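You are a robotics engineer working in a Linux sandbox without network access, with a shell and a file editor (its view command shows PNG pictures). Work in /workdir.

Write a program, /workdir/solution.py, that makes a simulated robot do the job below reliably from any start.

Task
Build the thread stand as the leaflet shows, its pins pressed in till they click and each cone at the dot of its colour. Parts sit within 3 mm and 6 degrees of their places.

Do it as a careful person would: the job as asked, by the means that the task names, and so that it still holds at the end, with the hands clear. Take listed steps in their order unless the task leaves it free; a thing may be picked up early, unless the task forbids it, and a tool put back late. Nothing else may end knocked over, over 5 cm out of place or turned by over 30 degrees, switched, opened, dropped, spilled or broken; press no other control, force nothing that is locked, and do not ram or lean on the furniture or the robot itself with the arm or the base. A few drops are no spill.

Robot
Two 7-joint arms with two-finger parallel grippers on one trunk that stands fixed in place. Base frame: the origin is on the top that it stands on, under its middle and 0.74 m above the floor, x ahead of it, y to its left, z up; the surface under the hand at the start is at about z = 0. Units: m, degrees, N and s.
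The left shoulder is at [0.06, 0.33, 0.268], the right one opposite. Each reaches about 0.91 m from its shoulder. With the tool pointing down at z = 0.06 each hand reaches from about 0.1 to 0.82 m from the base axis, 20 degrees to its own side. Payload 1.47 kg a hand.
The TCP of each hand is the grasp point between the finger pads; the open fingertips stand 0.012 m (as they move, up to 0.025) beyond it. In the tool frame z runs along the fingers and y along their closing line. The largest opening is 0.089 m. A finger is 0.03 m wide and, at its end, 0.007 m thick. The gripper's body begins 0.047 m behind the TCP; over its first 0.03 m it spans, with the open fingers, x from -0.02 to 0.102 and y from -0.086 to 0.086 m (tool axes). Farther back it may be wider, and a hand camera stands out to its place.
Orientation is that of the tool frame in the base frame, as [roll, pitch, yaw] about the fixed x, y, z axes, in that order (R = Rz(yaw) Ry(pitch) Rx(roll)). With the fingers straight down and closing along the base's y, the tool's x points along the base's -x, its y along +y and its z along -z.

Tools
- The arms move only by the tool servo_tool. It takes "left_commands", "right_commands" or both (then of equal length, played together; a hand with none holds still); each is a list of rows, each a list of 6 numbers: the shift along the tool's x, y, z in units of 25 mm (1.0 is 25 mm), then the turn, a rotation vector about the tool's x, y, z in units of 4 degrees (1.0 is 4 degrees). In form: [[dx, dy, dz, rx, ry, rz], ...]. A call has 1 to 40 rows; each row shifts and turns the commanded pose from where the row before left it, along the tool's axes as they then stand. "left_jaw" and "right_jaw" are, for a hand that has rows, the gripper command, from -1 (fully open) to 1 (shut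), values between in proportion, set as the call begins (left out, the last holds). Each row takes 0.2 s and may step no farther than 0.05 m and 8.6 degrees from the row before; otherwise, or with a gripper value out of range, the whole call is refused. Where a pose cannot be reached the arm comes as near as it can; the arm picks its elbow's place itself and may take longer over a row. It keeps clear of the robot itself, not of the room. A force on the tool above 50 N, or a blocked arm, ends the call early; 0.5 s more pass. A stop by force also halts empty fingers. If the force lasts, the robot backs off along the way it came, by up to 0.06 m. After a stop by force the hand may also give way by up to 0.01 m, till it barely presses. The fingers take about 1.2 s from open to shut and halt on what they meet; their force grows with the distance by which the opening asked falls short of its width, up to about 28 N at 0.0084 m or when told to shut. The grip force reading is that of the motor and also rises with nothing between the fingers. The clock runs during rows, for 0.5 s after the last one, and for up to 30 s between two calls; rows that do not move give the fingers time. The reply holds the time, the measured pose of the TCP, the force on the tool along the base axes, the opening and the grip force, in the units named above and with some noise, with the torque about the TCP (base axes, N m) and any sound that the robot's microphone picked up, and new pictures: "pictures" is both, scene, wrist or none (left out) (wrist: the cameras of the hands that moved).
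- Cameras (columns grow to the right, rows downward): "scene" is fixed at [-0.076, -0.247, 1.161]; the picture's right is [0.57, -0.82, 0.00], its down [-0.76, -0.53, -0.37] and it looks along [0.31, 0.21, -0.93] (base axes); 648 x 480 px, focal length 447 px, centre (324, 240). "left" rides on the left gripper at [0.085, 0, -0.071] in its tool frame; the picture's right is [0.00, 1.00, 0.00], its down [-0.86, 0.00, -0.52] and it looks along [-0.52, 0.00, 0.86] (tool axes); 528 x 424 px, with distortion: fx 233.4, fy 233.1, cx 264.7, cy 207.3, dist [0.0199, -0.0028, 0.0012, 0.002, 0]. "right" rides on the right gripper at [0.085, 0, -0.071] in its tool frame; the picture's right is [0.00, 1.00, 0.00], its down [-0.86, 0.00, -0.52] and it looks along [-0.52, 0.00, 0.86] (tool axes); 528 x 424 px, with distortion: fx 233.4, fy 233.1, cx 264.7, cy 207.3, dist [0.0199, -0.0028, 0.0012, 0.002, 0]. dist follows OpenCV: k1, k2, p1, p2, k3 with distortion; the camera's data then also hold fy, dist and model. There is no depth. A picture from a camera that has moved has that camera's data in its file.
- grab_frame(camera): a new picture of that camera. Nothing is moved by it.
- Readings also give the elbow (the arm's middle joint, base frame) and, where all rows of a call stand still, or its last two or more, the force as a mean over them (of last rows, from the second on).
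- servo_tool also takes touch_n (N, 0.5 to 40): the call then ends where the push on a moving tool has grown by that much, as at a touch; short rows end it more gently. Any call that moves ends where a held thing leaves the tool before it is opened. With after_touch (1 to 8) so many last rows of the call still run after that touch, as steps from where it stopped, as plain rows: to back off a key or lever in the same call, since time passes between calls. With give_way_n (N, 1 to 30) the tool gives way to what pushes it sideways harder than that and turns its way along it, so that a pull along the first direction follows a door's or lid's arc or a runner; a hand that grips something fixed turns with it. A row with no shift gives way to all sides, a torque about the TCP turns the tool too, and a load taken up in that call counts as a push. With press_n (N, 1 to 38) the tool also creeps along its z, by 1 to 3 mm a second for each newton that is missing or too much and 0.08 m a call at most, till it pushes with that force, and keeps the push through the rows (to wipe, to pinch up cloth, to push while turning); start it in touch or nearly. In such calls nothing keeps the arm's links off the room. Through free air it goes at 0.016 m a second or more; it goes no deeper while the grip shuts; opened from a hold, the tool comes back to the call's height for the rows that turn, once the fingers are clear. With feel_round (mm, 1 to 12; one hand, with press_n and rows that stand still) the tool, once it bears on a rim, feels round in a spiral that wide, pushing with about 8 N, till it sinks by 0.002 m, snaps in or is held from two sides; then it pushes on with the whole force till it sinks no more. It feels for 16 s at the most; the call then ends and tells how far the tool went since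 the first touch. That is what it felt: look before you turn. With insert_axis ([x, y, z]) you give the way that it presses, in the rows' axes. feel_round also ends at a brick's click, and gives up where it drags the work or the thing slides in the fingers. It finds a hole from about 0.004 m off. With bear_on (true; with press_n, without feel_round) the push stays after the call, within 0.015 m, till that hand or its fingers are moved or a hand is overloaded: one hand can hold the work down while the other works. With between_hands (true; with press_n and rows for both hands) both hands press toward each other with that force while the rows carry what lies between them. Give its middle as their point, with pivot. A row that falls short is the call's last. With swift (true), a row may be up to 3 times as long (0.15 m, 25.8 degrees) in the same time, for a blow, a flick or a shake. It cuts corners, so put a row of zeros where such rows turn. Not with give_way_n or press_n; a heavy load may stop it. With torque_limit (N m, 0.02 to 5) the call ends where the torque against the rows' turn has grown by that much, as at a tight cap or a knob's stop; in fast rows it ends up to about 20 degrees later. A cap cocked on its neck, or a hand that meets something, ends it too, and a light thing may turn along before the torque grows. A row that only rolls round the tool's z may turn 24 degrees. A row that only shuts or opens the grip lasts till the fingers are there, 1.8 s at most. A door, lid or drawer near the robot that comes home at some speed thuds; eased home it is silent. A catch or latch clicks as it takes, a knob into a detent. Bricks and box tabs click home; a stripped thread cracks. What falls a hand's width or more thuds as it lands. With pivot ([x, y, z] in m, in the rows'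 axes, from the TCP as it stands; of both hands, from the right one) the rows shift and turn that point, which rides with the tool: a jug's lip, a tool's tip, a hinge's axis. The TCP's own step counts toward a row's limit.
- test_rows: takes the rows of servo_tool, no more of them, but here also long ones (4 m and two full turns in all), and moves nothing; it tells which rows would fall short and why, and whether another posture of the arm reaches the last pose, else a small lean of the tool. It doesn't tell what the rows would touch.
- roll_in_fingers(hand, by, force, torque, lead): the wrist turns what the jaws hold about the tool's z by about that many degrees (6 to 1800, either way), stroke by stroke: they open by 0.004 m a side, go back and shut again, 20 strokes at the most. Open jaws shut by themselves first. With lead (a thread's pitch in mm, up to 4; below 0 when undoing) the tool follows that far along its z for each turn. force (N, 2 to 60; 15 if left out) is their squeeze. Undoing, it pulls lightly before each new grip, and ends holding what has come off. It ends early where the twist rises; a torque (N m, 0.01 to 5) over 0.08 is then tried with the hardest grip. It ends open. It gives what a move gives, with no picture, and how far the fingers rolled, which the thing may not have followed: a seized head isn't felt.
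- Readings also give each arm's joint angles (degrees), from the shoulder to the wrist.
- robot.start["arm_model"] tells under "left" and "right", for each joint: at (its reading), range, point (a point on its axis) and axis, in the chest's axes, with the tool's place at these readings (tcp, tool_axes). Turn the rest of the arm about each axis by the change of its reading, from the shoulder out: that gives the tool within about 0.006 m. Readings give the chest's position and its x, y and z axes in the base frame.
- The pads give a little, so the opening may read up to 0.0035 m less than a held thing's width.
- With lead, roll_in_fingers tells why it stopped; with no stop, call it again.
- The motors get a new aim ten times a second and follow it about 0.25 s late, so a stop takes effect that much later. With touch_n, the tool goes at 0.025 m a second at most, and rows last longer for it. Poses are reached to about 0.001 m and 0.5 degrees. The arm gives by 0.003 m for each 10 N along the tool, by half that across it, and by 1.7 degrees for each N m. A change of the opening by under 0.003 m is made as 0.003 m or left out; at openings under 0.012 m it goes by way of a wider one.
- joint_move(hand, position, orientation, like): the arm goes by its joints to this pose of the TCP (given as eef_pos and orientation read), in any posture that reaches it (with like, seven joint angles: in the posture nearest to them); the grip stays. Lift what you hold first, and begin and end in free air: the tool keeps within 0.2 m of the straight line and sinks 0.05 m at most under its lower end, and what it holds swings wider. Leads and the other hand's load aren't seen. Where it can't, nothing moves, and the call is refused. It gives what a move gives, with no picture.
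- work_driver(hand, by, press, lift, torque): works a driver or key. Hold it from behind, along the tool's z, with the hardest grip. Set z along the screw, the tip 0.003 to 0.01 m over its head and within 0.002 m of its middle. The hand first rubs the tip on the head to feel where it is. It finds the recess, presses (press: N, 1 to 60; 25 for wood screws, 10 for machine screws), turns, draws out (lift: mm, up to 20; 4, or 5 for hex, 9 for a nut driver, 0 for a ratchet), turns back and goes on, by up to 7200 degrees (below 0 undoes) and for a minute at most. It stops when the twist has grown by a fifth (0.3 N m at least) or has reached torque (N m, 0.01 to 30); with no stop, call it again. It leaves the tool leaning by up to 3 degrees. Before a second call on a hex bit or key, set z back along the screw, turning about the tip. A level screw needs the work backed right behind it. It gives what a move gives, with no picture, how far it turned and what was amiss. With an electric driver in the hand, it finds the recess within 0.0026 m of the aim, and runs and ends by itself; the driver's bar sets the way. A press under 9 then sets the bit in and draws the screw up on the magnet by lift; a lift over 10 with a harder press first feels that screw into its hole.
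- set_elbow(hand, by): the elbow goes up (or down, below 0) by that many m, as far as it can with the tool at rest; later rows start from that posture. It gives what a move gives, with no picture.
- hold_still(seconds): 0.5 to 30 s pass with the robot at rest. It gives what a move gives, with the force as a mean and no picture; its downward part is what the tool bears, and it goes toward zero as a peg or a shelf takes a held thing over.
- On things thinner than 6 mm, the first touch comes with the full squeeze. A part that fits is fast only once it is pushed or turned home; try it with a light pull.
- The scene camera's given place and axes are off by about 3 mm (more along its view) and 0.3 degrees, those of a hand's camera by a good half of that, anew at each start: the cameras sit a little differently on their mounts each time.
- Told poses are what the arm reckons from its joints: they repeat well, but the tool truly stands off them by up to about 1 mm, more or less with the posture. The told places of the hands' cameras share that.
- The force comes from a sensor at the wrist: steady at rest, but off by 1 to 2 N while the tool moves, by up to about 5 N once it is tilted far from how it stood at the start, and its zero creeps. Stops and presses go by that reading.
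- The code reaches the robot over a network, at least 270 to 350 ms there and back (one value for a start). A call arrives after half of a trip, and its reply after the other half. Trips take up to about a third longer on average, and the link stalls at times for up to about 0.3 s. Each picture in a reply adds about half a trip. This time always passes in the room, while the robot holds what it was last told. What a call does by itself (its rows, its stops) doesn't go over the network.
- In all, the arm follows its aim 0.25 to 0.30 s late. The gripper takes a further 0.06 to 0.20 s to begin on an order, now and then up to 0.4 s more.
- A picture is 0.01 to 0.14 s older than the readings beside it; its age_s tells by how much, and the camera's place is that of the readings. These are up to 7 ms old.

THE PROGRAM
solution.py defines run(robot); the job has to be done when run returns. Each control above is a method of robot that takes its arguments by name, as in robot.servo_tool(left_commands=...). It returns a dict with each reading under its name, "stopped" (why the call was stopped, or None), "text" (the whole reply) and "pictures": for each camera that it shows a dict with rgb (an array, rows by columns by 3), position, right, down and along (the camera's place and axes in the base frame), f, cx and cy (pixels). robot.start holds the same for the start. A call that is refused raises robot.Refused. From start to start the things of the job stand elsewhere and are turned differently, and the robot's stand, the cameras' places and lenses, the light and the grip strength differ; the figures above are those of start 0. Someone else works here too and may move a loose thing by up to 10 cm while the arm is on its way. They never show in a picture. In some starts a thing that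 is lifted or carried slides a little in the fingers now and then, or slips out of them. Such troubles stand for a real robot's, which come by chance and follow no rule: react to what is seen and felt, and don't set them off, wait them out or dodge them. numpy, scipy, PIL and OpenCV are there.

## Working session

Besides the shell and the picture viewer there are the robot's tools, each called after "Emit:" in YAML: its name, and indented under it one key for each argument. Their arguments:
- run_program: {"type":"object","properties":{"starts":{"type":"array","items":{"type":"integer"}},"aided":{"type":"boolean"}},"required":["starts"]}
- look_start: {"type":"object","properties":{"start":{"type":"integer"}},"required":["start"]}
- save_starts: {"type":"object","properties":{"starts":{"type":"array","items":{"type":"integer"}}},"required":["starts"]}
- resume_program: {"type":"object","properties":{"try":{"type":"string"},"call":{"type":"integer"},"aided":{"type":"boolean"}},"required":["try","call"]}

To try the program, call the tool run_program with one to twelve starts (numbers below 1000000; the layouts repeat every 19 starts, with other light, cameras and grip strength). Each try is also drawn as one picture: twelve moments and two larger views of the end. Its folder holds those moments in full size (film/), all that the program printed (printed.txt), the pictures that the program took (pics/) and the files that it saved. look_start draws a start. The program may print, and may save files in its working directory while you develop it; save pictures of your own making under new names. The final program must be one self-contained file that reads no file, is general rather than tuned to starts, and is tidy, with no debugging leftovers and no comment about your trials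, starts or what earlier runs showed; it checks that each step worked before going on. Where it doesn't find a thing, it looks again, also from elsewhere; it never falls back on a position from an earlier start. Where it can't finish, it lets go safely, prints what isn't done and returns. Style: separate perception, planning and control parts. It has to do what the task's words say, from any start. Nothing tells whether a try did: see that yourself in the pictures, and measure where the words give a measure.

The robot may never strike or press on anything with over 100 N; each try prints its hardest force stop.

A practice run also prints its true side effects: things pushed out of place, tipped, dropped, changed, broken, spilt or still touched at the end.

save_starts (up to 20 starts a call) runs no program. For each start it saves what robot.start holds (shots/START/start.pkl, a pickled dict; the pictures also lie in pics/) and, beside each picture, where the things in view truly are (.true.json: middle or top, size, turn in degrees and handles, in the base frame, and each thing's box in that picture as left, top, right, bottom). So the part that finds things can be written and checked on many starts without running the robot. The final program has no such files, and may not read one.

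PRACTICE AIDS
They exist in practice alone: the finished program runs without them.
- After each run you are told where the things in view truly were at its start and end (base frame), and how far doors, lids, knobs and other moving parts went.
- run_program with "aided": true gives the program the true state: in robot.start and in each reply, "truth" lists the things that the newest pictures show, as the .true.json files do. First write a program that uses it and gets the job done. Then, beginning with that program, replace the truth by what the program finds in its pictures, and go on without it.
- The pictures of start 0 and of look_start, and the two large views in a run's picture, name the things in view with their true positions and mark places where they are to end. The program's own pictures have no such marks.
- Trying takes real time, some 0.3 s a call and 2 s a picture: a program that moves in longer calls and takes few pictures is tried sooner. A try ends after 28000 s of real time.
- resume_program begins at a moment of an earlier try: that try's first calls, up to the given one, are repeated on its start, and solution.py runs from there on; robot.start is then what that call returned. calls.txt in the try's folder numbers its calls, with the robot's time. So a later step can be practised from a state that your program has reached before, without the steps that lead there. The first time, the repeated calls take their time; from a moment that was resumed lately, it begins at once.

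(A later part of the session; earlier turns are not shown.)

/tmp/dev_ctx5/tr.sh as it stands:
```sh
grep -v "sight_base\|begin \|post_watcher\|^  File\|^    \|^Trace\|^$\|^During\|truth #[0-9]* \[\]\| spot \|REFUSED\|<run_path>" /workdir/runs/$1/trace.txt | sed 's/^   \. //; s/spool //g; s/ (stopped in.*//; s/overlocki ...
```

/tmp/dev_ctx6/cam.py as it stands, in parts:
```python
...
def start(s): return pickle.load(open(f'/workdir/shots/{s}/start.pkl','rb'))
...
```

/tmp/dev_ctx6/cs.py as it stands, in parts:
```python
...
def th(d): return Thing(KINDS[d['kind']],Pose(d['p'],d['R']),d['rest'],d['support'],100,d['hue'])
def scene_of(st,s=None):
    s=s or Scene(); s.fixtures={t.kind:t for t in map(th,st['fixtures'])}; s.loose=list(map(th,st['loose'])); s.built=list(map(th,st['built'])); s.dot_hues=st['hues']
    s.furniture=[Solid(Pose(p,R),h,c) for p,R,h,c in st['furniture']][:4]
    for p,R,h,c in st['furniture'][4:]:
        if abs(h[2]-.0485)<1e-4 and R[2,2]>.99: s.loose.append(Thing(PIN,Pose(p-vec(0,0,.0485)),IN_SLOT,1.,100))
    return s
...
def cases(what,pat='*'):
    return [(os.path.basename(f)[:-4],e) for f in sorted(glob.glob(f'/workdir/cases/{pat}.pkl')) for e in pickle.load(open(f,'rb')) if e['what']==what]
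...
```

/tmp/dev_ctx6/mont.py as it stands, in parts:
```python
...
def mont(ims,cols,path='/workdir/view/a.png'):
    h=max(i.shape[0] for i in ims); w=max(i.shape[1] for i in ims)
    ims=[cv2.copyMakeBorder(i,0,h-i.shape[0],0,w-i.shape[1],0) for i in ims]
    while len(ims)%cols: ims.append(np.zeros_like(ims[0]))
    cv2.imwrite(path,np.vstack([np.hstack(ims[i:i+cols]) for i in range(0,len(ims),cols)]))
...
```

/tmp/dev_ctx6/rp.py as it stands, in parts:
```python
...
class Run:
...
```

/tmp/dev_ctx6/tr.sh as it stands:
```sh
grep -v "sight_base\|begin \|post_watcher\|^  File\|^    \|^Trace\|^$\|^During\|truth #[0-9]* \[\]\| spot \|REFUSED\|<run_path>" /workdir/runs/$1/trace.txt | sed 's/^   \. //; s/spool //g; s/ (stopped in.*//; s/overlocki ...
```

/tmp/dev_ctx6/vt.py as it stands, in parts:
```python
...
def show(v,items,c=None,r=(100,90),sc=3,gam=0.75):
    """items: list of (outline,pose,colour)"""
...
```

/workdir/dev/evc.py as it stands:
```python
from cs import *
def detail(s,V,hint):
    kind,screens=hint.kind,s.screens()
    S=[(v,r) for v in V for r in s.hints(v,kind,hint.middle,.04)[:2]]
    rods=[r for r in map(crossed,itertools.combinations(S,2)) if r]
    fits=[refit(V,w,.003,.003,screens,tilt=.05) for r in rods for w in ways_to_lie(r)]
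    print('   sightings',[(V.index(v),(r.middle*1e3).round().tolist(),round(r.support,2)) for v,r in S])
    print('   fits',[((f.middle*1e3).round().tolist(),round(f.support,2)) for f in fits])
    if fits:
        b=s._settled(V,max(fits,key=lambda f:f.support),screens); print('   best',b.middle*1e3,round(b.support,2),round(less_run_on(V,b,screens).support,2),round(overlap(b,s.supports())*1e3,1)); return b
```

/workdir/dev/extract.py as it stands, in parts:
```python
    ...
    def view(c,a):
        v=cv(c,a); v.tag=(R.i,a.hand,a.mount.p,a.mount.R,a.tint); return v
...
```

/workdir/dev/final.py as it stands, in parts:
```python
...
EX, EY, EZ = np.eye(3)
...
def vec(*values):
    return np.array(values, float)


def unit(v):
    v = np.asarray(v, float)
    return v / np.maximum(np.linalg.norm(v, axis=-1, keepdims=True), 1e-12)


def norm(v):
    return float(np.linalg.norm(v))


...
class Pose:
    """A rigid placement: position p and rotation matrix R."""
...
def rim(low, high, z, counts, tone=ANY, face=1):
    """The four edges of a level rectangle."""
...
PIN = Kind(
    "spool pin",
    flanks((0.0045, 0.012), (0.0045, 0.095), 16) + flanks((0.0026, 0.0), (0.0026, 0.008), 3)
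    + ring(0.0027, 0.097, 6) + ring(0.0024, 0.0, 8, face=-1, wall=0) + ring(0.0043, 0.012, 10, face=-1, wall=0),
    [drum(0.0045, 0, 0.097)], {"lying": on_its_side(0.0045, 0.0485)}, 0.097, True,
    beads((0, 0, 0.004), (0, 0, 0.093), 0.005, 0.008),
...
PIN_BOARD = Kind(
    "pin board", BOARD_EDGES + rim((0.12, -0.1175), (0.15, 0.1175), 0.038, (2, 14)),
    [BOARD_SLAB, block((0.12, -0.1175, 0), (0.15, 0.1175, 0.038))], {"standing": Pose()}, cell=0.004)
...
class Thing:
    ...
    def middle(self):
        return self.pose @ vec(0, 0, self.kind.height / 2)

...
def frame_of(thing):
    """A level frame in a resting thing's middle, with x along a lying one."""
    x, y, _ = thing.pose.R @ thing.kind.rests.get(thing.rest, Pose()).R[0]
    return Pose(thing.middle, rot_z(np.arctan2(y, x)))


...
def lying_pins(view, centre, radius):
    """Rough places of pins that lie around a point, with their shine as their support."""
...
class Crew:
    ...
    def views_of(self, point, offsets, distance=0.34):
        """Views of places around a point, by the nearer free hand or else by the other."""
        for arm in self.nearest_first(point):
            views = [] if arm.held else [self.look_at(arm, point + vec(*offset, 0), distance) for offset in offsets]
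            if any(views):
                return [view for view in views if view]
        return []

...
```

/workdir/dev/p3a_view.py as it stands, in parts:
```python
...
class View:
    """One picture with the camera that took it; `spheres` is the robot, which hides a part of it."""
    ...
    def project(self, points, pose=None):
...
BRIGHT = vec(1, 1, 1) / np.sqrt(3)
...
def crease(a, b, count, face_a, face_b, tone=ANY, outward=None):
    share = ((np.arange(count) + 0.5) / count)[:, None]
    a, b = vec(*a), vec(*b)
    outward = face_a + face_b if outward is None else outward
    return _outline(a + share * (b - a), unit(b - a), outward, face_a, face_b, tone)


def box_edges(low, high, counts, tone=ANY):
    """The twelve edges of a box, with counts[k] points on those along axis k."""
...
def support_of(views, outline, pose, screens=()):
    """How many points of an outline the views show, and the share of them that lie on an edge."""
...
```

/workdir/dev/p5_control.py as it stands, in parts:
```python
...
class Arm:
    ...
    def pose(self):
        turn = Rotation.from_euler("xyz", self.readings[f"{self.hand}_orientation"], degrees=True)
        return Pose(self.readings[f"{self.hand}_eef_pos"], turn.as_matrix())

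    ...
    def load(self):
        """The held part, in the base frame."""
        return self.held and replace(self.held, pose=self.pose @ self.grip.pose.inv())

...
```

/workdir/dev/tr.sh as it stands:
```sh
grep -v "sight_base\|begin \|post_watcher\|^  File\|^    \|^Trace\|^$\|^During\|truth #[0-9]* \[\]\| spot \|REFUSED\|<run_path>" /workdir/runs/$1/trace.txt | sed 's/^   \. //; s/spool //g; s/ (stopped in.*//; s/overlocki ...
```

```bash
cd /workdir/dev; sh tr.sh 020_start106 150 | grep -v "\-> no$" | tail -32 | head -31; grep -c . /workdir/runs/020_start106/trace.txt; ls /workdir/runs/020_start106; cat /workdir/runs/020_start106/*.txt | grep -i "true\|end" | grep -i "pin" | tail -5 | cut -c1-200
```

```text
#785 feel_to 5N left 2.1 z 0.0452 F[0.4, 0.5, 0.5] w0.0269
#785 take pin/ly [ 175.3 -248.8   21.5] s0.51/56 d [-0.4  0.1 -0. ]
#788 feel_to 20N left -1.8 z 0.1049 F[0.5, 0.6, 0.1] w0.0269
pin 4: the fingers did not close on the pin
#789 feel_to 20N left -1.9 z 0.1650 F[0.3, 0.8, 0.1] w0.0269
#807 confirm 2v hint pin/ly [ 178.3 -235.2    9. ] s0.79/0 -> pin/ly [ 176.7 -246.3   21.5] s0.54/93
#810 sight pin/ly [ 176.9 -243.2   21.5] s0.47/52 d [ 0.2  3.1 -0. ] up0.02
#811 sight pin/ly [ 176.8 -243.    21.5] s0.46/104 d [-0.1  0.2  0. ] up0.04
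#812 feel_to 5N left 0.3 z 0.0436 F[0.2, 0.6, 0.1] w0.0272
#812 take pin/ly [ 176.6 -244.3   21.7] s0.46/52 d [-0.2 -1.3  0.2]
#815 feel_to 20N left 0.1 z 0.1032 F[0.4, 0.6, 0.4] w0.0269
pin 4: the fingers did not close on the pin
#816 feel_to 20N left 0.1 z 0.1632 F[0.2, 0.6, 0.1] w0.0269
#1183 confirm 2v hint pin/ly [ 181.  -222.1    9. ] s0.42/0 -> pin/ly [ 178.3 -235.2   21.5] s0.51/93
#1187 sight pin/ly [ 178.2 -231.4   21.5] s0.46/52 d [-0.1  3.9  0. ] up0.00
#1188 sight pin/ly [ 178.3 -229.9   21.5] s0.49/98 d [0.2 1.5 0. ] up0.00
#1189 feel_to 5N left -0.4 z 0.0429 F[0.5, 1.1, 0.5] w0.0269
#1189 take pin/ly [ 178.7 -229.5   21.2] s0.50/52 d [ 0.4  0.4 -0.3]
#1192 feel_to 20N left 0.3 z 0.1030 F[0.6, 0.8, 0.7] w0.0269
pin 4: the fingers did not close on the pin
#1193 feel_to 20N left 0.1 z 0.1632 F[0.5, 0.9, 0.6] w0.0269
#1493 confirm 3v hint pin/ly [ 185.3 -187.7    9. ] s0.37/0 -> pin/ly [ 182.1 -205.6   21.5] s0.52/144
pin 4: the left hand did not get where it should (out of reach)
pin 4: the left hand did not get where it should (out of reach)
#1522 sight pin/ly [ 182.1 -205.3   21.5] s0.46/52 d [ 0.1  0.3 -0. ] up-0.02
#1523 sight pin/ly [ 182.1 -204.2   21.7] s0.48/98 d [-0.1  1.   0.2] up-0.03
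#1524 feel_to 5N left 0.0 z 0.0441 F[0.2, 0.7, 0.4] w0.0269
#1524 take pin/ly [ 182.1 -205.3   21.3] s0.48/52 d [ 0.  -1.1 -0.4]
#1527 feel_to 20N left 0.1 z 0.1039 F[0.4, 0.8, 0.3] w0.0269
pin 4: the fingers did not close on the pin
#1528 feel_to 20N left 0.4 z 0.1636 F[-0.1, 0.6, 0.2] w0.0269
656
calls.txt
film
film.png
log.pkl
pics
printed.txt
solution.py
trace.txt
   . #444 sight spool pin/in [499.2 315.3  57.4] s0.93/32 d [-0.3 -0.6 -0.1] up1.00 TRUE[ 0.8 -0.3 -0.4] t0
   . #445 sight spool pin/in [499.4 315.1  57.3] s0.88/64 d [ 0.3 -0.1 -0.1] up1.00 TRUE[ 0.6 -0.1 -0.3] t0
   . #459 refit_held spool pin d[ 0.7 -0.5 -1. ] r[ 0.3 -0.5  0. ] foot[0.1 0.8 1. ] s0.77/146 TRUE[-0.3 -1.3 -0.4] t0
   . #466 sight_built spool pin 2v d[ 1.5 -1.6 -2.9] tilt 1.5 s0.82/106 TRUE[-0.3 -1.9  0.5] t1
```

```bash
cd /workdir/dev; sh tr.sh 020_start106 150 | grep -v "\-> no$" | awk '/pin 3: done/{f=1} f' | grep -v "feel_to 20N\|sight pin" | head -24;  ./py <<'E'
from cs import *
C=cases('confirm','020_start106')
print(len(C), C[0][1].keys())
for n,e in C:
    h=th(e['hint'])
    if norm(h.middle[:2]-vec(.515,-.13))<.06: print(e['views'][-1][0],len(e['views']),h.middle*1e3,round(h.support,2),round(np.degrees(frame_of(h).yaw)), end=' | ')
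E
```

```text
pin 3: done
#524 confirm 3v hint pin/ly [ 209.  -495.8    9. ] s0.61/0 -> pin/ly [ 209.8 -536.8   13.5] s0.59/102
#528 feel_to 5N left -1.0 z 0.0375 F[0.1, 1.0, 0.0] w0.0166
#528 take pin/ly [ 209.6 -536.7   13.7] s0.60/16 d [-0.6  0.   0. ]
pin 4: the fingers did not close on the pin
#780 confirm 2v hint pin/ly [ 176.5 -248.9    9. ] s0.44/0 -> pin/ly [ 176.8 -246.6   21.5] s0.55/93
#785 feel_to 5N left 2.1 z 0.0452 F[0.4, 0.5, 0.5] w0.0269
#785 take pin/ly [ 175.3 -248.8   21.5] s0.51/56 d [-0.4  0.1 -0. ]
pin 4: the fingers did not close on the pin
#807 confirm 2v hint pin/ly [ 178.3 -235.2    9. ] s0.79/0 -> pin/ly [ 176.7 -246.3   21.5] s0.54/93
#812 feel_to 5N left 0.3 z 0.0436 F[0.2, 0.6, 0.1] w0.0272
#812 take pin/ly [ 176.6 -244.3   21.7] s0.46/52 d [-0.2 -1.3  0.2]
pin 4: the fingers did not close on the pin
#1183 confirm 2v hint pin/ly [ 181.  -222.1    9. ] s0.42/0 -> pin/ly [ 178.3 -235.2   21.5] s0.51/93
#1189 feel_to 5N left -0.4 z 0.0429 F[0.5, 1.1, 0.5] w0.0269
#1189 take pin/ly [ 178.7 -229.5   21.2] s0.50/52 d [ 0.4  0.4 -0.3]
pin 4: the fingers did not close on the pin
#1493 confirm 3v hint pin/ly [ 185.3 -187.7    9. ] s0.37/0 -> pin/ly [ 182.1 -205.6   21.5] s0.52/144
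pin 4: the left hand did not get where it should (out of reach)
pin 4: the left hand did not get where it should (out of reach)
#1524 feel_to 5N left 0.0 z 0.0441 F[0.2, 0.7, 0.4] w0.0269
#1524 take pin/ly [ 182.1 -205.3   21.3] s0.48/52 d [ 0.  -1.1 -0.4]
pin 4: the fingers did not close on the pin
Giving up: no pin is to be seen. Not done: pin 4, felt pad 1, felt pad 2, felt pad 3, felt pad 4, cone holder 1, cone holder 2, cone holder 3, cone ho
304 dict_keys(['what', 'i', 'views', 'hint', 'before', 'ok', 'after'])
57 1 [ 495.49 -151.39    9.  ] 1.0 54 | 59 2 [ 495.49 -151.39    9.  ] 1.0 54 | 61 3 [ 495.49 -151.39    9.  ] 1.0 54 | 63 4 [ 495.49 -151.39    9.  ] 1.0 54 | 118 1 [510.26 -73.55   9.  ] 0.79 -87 | 120 2 [510.26 -73.55   9.  ] 0.79 -87 | 122 3 [510.26 -73.55   9.  ] 0.79 -87 | 124 4 [510.26 -73.55   9.  ] 0.79 -87 | 158 1 [ 512.6 -167.8    9. ] 0.76 90 | 160 2 [ 512.6 -167.8    9. ] 0.76 90 | 162 3 [ 512.6 -167.8    9. ] 0.76 90 | 164 4 [ 512.6 -167.8    9. ] 0.76 90 | 392 1 [ 504.6 -133.8    9. ] 0.97 90 | 394 2 [ 504.6 -133.8    9. ] 0.97 90 | 396 3 [ 504.6 -133.8    9. ] 0.97 90 | 398 4 [ 504.6 -133.8    9. ] 0.97 90 | 491 1 [ 502.6 -107.8    9. ] 0.91 90 | 493 2 [ 502.6 -107.8    9. ] 0.91 90 | 495 3 [ 502.6 -107.8    9. ] 0.91 90 | 497 4 [ 502.6 -107.8    9. ] 0.91 90 | 834 1 [ 493.31 -157.53    9.  ] 1.0 54 | 836 2 [ 493.31 -157.53    9.  ] 1.0 54 | 838 3 [ 493.31 -157.53    9.  ] 1.0 54 | 840 4 [ 493.31 -157.53    9.  ] 1.0 54 | 922 1 [ 504.6 -147.8    9. ] 0.64 90 | 924 2 [ 504.6 -147.8    9. ] 0.64 90 | 926 3 [ 504.6 -147.8    9. ] 0.64 90 | 928 4 [ 504.6 -147.8    9. ] 0.64 90 | 1127 1 [ 493.9  -156.72    9.  ] 1.0 54 | 1129 2 [ 493.9  -156.72    9.  ] 1.0 54 | 1131 3 [ 493.9  -156.72    9.  ] 1.0 54 | 1133 4 [ 493.9  -156.72    9.  ] 1.0 54 | 1278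 1 [ 511.85 -142.22    9.  ] 0.75 87 | 1280 2 [ 511.85 -142.22    9.  ] 0.75 87 | 1282 3 [ 511.85 -142.22    9.  ] 0.75 87 | 1284 4 [ 511.85 -142.22    9.  ] 0.75 87 | 
```

```bash
cd /workdir/dev; ./py <<'E'
from evc import *
C=cases('confirm','020_start106')
ims=[]
for n,e in C:
    if e['views'][-1][0] in (63,840):
        s=scene_of(e['before']); V=views_of(n,e); h=th(e['hint'])
        b=detail(s,V,h)
        for v in V:
            print('  cam',(v.pose.p*1e3).round(), [((r.middle*1e3).round().tolist(),round(r.support,2)) for r in lying_pins(v,h.middle,.04)][:3])
            ims.append(show(v,[(PIN.outline,(b or h).pose,(0,255,0))] if b else [],c=h.middle,r=(80,70),sc=2))
mont(ims,4)
E
```

```text
   sightings [(0, [500.0, -146.0, 9.0], 1.0), (0, [479.0, -172.0, 9.0], 0.36), (1, [489.0, -121.0, 9.0], 0.9), (1, [489.0, -157.0, 9.0], 0.83), (2, [497.0, -149.0, 9.0], 1.0), (2, [475.0, -179.0, 9.0], 0.56), (3, [475.0, -140.0, 9.0], 0.76), (3, [473.0, -115.0, 9.0], 0.39)]
   fits [([499.0, -133.0, 30.0], 0.44), ([501.0, -129.0, 33.0], 0.41), ([498.0, -136.0, 26.0], 0.42), ([502.0, -126.0, 35.0], 0.4), ([497.0, -138.0, 25.0], 0.43), ([502.0, -123.0, 38.0], 0.43), ([496.0, -142.0, 21.0], 0.47), ([500.0, -134.0, 32.0], 0.41), ([499.0, -137.0, 29.0], 0.4), ([500.0, -132.0, 32.0], 0.39), ([497.0, -141.0, 26.0], 0.39), ([502.0, -127.0, 37.0], 0.37), ([497.0, -143.0, 24.0], 0.41), ([503.0, -125.0, 40.0], 0.4), ([496.0, -134.0, 40.0], 0.35), ([497.0, -130.0, 42.0], 0.35), ([495.0, -136.0, 38.0], 0.4), ([499.0, -127.0, 45.0], 0.4), ([493.0, -139.0, 36.0], 0.41), ([499.0, -126.0, 45.0], 0.37), ([492.0, -142.0, 34.0], 0.39), ([495.0, -135.0, 40.0], 0.43), ([494.0, -139.0, 37.0], 0.43), ([497.0, -131.0, 43.0], 0.41), ([493.0, -141.0, 36.0], 0.4), ([498.0, -128.0, 45.0], 0.41), ([491.0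, -144.0, 34.0], 0.43), ([499.0, -125.0, 46.0], 0.38), ([498.0, -122.0, 52.0], 0.3), ([500.0, -121.0, 51.0], 0.32), ([496.0, -128.0, 49.0], 0.36), ([503.0, -116.0, 54.0], 0.31), ([494.0, -132.0, 47.0], 0.38), ([505.0, -112.0, 56.0], 0.36), ([493.0, -132.0, 48.0], 0.34), ([499.0, -122.0, 51.0], 0.33), ([498.0, -126.0, 48.0], 0.35), ([501.0, -119.0, 52.0], 0.34), ([496.0, -129.0, 48.0], 0.33), ([502.0, -115.0, 55.0], 0.32), ([494.0, -132.0, 46.0], 0.33), ([503.0, -112.0, 57.0], 0.32), ([496.0, -138.0, 21.0], 0.49), ([498.0, -136.0, 23.0], 0.5), ([496.0, -141.0, 19.0], 0.44), ([499.0, -131.0, 26.0], 0.47), ([494.0, -145.0, 17.0], 0.46), ([500.0, -129.0, 27.0], 0.44), ([494.0, -147.0, 16.0], 0.48), ([496.0, -140.0, 21.0], 0.49), ([496.0, -141.0, 20.0], 0.48), ([498.0, -135.0, 24.0], 0.47), ([495.0, -145.0, 17.0], 0.5), ([499.0, -132.0, 26.0], 0.46), ([493.0, -148.0, 15.0], 0.5), ([500.0, -129.0, 27.0], 0.49), ([490.0, -140.0, 30.0], 0.46), ([491.0, -137.0, 31.0], 0.46), ([489.0, -144.0, 27.0], 0.45), ([492.0, -134.0, 34.0], 0.44), ([488.0, -147.0, 26.0], 0.42), ([494.0, -130.0, 35.0], 0.41), ([486.0, -151.0, 24.0], 0.42), ([490.0, -141.0, 30.0], 0.42), ([487.0, -147.0, 26.0], 0.5), ([491.0, -139.0, 32.0], 0.43), ([486.0, -149.0, 24.0], 0.52), ([492.0, -136.0, 34.0], 0.41), ([486.0, -150.0, 25.0], 0.47), ([493.0, -132.0, 36.0], 0.41)]
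   best [ 486.12 -148.71   24.46] 0.52 0.46 -1.5
  cam [478. -34. 247.] [([537.0, -226.0, 9.0], 0.96), ([537.0, -225.0, 9.0], 0.96), ([537.0, -224.0, 9.0], 0.96)]
  cam [ 584. -228.  247.] [([487.0, -169.0, 9.0], 0.66), ([490.0, -82.0, 9.0], 0.69), ([489.0, -121.0, 9.0], 0.9)]
  cam [395. -90. 247.] [([581.0, -153.0, 9.0], 0.74), ([582.0, -150.0, 9.0], 0.62), ([582.0, -149.0, 9.0], 0.62)]
  cam [ 611. -134.  247.] [([476.0, -108.0, 9.0], 0.61), ([476.0, -64.0, 9.0], 0.88), ([475.0, -140.0, 9.0], 0.76)]
   sightings [(0, [502.0, -145.0, 9.0], 0.98), (0, [484.0, -168.0, 9.0], 0.52), (1, [492.0, -128.0, 9.0], 0.81), (1, [492.0, -154.0, 9.0], 0.65), (2, [495.0, -154.0, 9.0], 1.0), (2, [516.0, -124.0, 9.0], 0.54), (3, [479.0, -148.0, 9.0], 0.81), (3, [478.0, -118.0, 9.0], 0.71)]
   fits [([500.0, -129.0, 43.0], 0.42), ([502.0, -125.0, 47.0], 0.38), ([499.0, -132.0, 41.0], 0.38), ([503.0, -122.0, 48.0], 0.39), ([498.0, -135.0, 39.0], 0.4), ([504.0, -119.0, 51.0], 0.38), ([496.0, -139.0, 36.0], 0.42), ([499.0, -129.0, 43.0], 0.42), ([498.0, -132.0, 41.0], 0.42), ([501.0, -125.0, 46.0], 0.39), ([497.0, -136.0, 38.0], 0.45), ([502.0, -122.0, 48.0], 0.38), ([496.0, -139.0, 36.0], 0.44), ([504.0, -118.0, 51.0], 0.37), ([496.0, -144.0, 15.0], 0.46), ([497.0, -140.0, 18.0], 0.45), ([495.0, -147.0, 13.0], 0.47), ([499.0, -137.0, 19.0], 0.45), ([494.0, -148.0, 12.0], 0.46), ([500.0, -133.0, 22.0], 0.46), ([493.0, -152.0, 9.0], 0.45), ([497.0, -144.0, 15.0], 0.46), ([495.0, -146.0, 13.0], 0.49), ([498.0, -140.0, 17.0], 0.49), ([494.0, -149.0, 11.0], 0.5), ([498.0, -137.0, 21.0], 0.42), ([493.0, -152.0, 9.0], 0.51), ([500.0, -135.0, 24.0], 0.4), ([502.0, -129.0, 28.0], 0.39), ([504.0, -125.0, 30.0], 0.41), ([502.0, -133.0, 26.0], 0.43), ([504.0, -122.0, 32.0], 0.37), ([501.0, -135.0, 25.0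], 0.43), ([505.0, -117.0, 33.0], 0.38), ([500.0, -139.0, 23.0], 0.41), ([502.0, -129.0, 30.0], 0.38), ([501.0, -132.0, 27.0], 0.4), ([503.0, -124.0, 31.0], 0.38), ([500.0, -135.0, 24.0], 0.42), ([503.0, -122.0, 33.0], 0.38), ([499.0, -139.0, 22.0], 0.41), ([504.0, -118.0, 35.0], 0.4), ([489.0, -150.0, 22.0], 0.43), ([490.0, -147.0, 24.0], 0.43), ([488.0, -152.0, 20.0], 0.44), ([491.0, -143.0, 25.0], 0.46), ([487.0, -156.0, 18.0], 0.43), ([492.0, -140.0, 28.0], 0.41), ([485.0, -160.0, 16.0], 0.4), ([488.0, -150.0, 22.0], 0.45), ([487.0, -154.0, 20.0], 0.47), ([489.0, -148.0, 23.0], 0.45), ([486.0, -157.0, 18.0], 0.45), ([490.0, -144.0, 25.0], 0.41), ([485.0, -159.0, 16.0], 0.42), ([492.0, -140.0, 29.0], 0.4), ([498.0, -124.0, 41.0], 0.37), ([500.0, -119.0, 43.0], 0.36), ([498.0, -126.0, 40.0], 0.36), ([501.0, -116.0, 45.0], 0.37), ([497.0, -130.0, 38.0], 0.36), ([502.0, -112.0, 47.0], 0.33), ([495.0, -133.0, 35.0], 0.37), ([498.0, -124.0, 40.0], 0.4), ([498.0, -126.0, 40.0], 0.36), ([499.0, -119.0, 42.0], 0.38), ([497.0, -130.0, 38.0], 0.41), ([500.0, -117.0, 44.0], 0.39), ([495.0, -135.0, 35.0], 0.4), ([501.0, -112.0, 47.0], 0.39)]
   best [ 493.   -152.18    8.91] 0.51 0.41 16.3
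  cam [476. -41. 247.] [([539.0, -231.0, 9.0], 0.87), ([546.0, -120.0, 9.0], 0.39), ([540.0, -197.0, 9.0], 0.52)]
  cam [ 581. -234.  247.] [([492.0, -212.0, 9.0], 0.3), ([493.0, -80.0, 9.0], 0.62), ([492.0, -128.0, 9.0], 0.81)]
  cam [394. -96. 247.] [([584.0, -165.0, 9.0], 0.8), ([590.0, -85.0, 9.0], 0.33), ([590.0, -84.0, 9.0], 0.33)]
  cam [ 608. -180.  247.] [([478.0, -117.0, 9.0], 0.67), ([480.0, -75.0, 9.0], 0.75), ([478.0, -118.0, 9.0], 0.71)]
```

View /workdir/view/a.png

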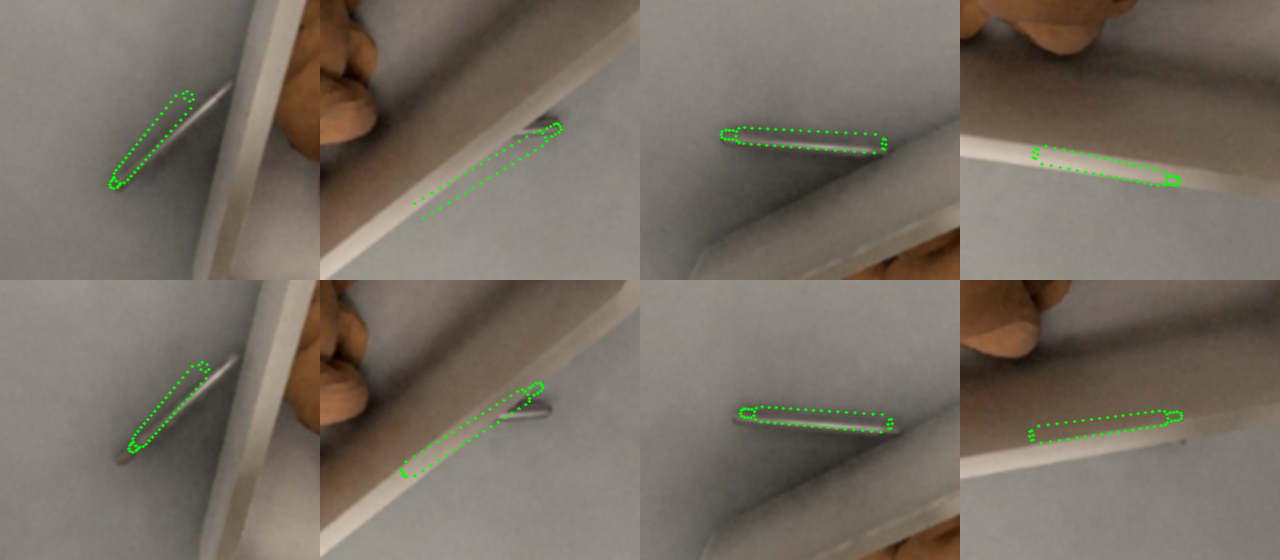

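```bash
cd /workdir/dev; ./py <<'E'
from cs import *
for n in range(19):
    F=glob.glob(f'/workdir/shots/{n}/**/*.true.json',recursive=True)
    T={}
    for f in F:
        d=json.load(open(f)); d=d.get('things',d) if isinstance(d,dict) else d
        for t in d: T.setdefault(t['name'],[]).append(t)
    if n==0: print(list(T))
    for k in T:
        if 'tub' in k or 'bowl' in k or 'potato' in k: print(n,k,T[k][0].get('centre'),T[k][0].get('size'),T[k][0].get('turn'))
R=Run('020_start106')
s=scene_of(cases('confirm','020_start106')[0][1]['before'])
print(s.fixtures[PIN_BOARD].pose.p)
ims=[]
for i in (57,59,61,63):
    v=R.view(i); im=np.ascontiguousarray(v.rgb[...,::-1].clip(0,255).astype(np.uint8))
    t=s.furniture[3]
    O=box_edges(t.pose.p-t.half,t.pose.p+t.half,(30,30,10))
    for uv in v.project(O.point): cv2.circle(im,tuple(uv.round().astype(int).tolist()),1,(0,255,0),-1)
    ims.append(lab(im,i))
mont(ims,2)
E
```

```text
['thread stand base', 'felt pad', 'cone holder', 'green overlocking cone', 'yellow overlocking cone', 'guide mast', 'thread guide', 'spool pin']
[0.36 0.22 0.  ]
```

View /workdir/view/a.png

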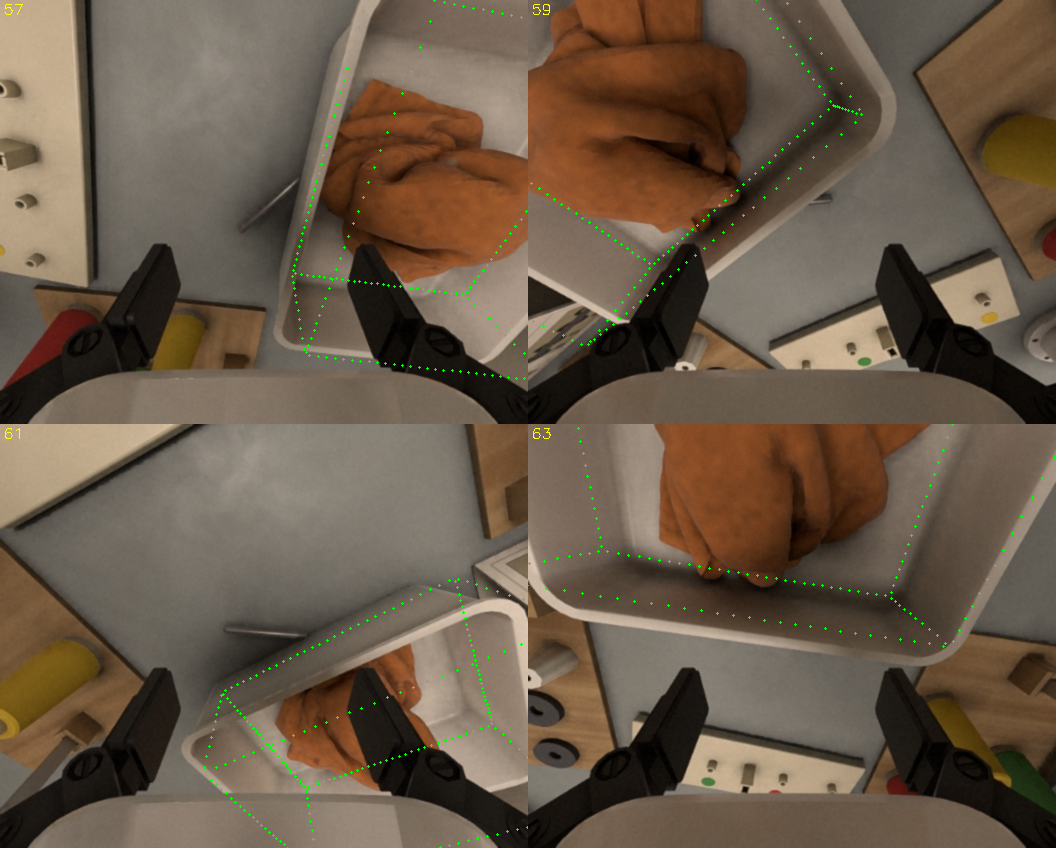

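```bash
cd /workdir/dev; ./py <<'E'
from cs import *
for name in ('020_start106','020_start101','020_start100','020_start109','019_start88','019_start93'):
    C=cases('confirm',name)+cases('spot',name)
    s=scene_of([e for n,e in C if e['what']=='confirm'][0]['before']); b=s.fixtures[PIN_BOARD].pose.p
    V={}
    for n,e in C:
        if len(V)>14: break
        if e['what']!='confirm': continue
        if norm(th(e['hint']).middle[:2]-b[:2]-vec(.16,-.32))<.2:
            for k,v in zip(e['views'],views_of(n,e)): V[k[0]]=v
    V=list(V.values())
    best=[]
    for x in np.arange(.15,.2,.002):
        for z in np.arange(.1,.15,.003):
            O=crease((x,-.44,z),(x,-.19,z),30,EZ,EZ,BRIGHT,-EX); best.append((support_of(V,O,Pose(b)).support,x,z))
    best.sort(reverse=True); _,x,z=best[0]
    out=[]
    for sg,ys in ((-1,np.arange(-.52,-.43,.002)),(1,np.arange(-.19,-.11,.002))):
        out.append(max((support_of(V,crease((x+.03,y,z),(x+.17,y,z),20,EZ,EZ,BRIGHT,sg*EY),Pose(b)).support,y) for y in ys))
    print(name,len(V),b,np.round(best[0],3),np.round(out,3).tolist())
E
```

```text
020_start106 15 [0.36 0.22 0.  ] [0.33 0.16 0.1 ] [[0.255, -0.474], [0.336, -0.182]]
020_start101 0 [0.37 0.21 0.  ] [0.   0.2  0.15] [[0.0, -0.43], [0.0, -0.112]]Traceback (most recent call last):
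  File "/tmp/_s.py", line 6, in <module>
    s=scene_of([e for n,e in C if e['what']=='confirm'][0]['before']); b=s.fixtures[PIN_BOARD].pose.p
               ~~~~~~~~~~~~~~~~~~~~~~~~~~~~~~~~~~~~~~~~^^^
IndexError: list index out of range
```

```bash
cd /workdir/dev; ./py <<'E'
from cs import *
R=Run('020_start106')
def ray(v,uv):
    p=cv2.undistortPoints(np.float32([[uv]]),np.array([[v.focal[0],0,v.centre[0]],[0,v.focal[1],v.centre[1]],[0,0,1]]),v.dist)[0,0]
    return v.pose.R@unit(vec(*p,1))
L={57:((345,35),(290,310)),63:((62,194),(380,241)),61:((215,296),(450,187)),59:((180,279),(350,143))}
for z in (.10,.11,.12,.13,.14,.15):
    out=[]
    for i,(a,b) in L.items():
        v=R.view(i)
        out.append([ (v.pose.p+ray(v,p)*(z-v.pose.p[2])/ray(v,p)[2])[:2]*1e3 for p in (a,b)])
    print(z,np.round(out).tolist())
v=R.view(63)
for z in (.12,.13):
  for p in ((2,150),(420,235),(470,150),(520,45)): print(z,p,((v.pose.p+ray(v,p)*(z-v.pose.p[2])/ray(v,p)[2])*1e3).round())
E
```

```text
0.1 [[[515.0, -3.0], [528.0, -205.0]], [[528.0, -7.0], [525.0, -235.0]], [[509.0, -208.0], [509.0, -14.0]], [[525.0, -85.0], [528.0, -249.0]]]
0.11 [[[512.0, -5.0], [524.0, -193.0]], [[533.0, -16.0], [531.0, -228.0]], [[502.0, -200.0], [501.0, -19.0]], [[529.0, -94.0], [531.0, -248.0]]]
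0.12 [[[510.0, -7.0], [521.0, -182.0]], [[539.0, -25.0], [537.0, -221.0]], [[494.0, -192.0], [493.0, -24.0]], [[533.0, -104.0], [535.0, -247.0]]]
0.13 [[[507.0, -10.0], [517.0, -170.0]], [[545.0, -33.0], [543.0, -214.0]], [[486.0, -184.0], [486.0, -29.0]], [[537.0, -114.0], [539.0, -245.0]]]
0.14 [[[505.0, -12.0], [514.0, -158.0]], [[550.0, -42.0], [549.0, -207.0]], [[478.0, -176.0], [478.0, -35.0]], [[541.0, -124.0], [543.0, -244.0]]]
0.15 [[[502.0, -14.0], [511.0, -147.0]], [[556.0, -50.0], [554.0, -200.0]], [[471.0, -168.0], [470.0, -40.0]], [[545.0, -133.0], [547.0, -242.0]]]
0.12 (2, 150) [561.   1. 120.]
0.12 (420, 235) [ 545. -244.  120.]
0.12 (470, 150) [ 600. -246.  120.]
0.12 (520, 45) [ 646. -242.  120.]
0.13 (2, 150) [565. -10. 130.]
0.13 (420, 235) [ 551. -235.  130.]
0.13 (470, 150) [ 601. -237.  130.]
0.13 (520, 45) [ 644. -233.  130.]
```

```bash
cd /workdir/dev; ./py <<'E'
from cs import *
ims=[]
for d in sorted(glob.glob('/workdir/runs/018_start*'))[:12]:
    R=Run(os.path.basename(d)); b=np.array(re.findall(r'adjust_board pin board \[([^\]]*)\]',R.text)[0].split(),float)/1e3 if 'adjust_board pin' in R.text else np.array(re.findall(r'spot_fixture pin board \[([^\]]*)\]',R.text)[-1].split(),float)/1e3
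    v=View(R.start['pictures']['scene'],np.zeros((0,4)))
    O=rim((.155,-.495),(.385,-.175),.085,(16,20))
    ims.append(lab(show(v,[(O,Pose(b),(0,255,0))],c=b+vec(.25,-.33,.08),r=(105,95),sc=2,gam=1)[:, :],d[-2:]))
mont([cv2.resize(i,None,fx=.75,fy=.75,interpolation=cv2.INTER_AREA) for i in ims],4)
E
```

```text
(no output)
```

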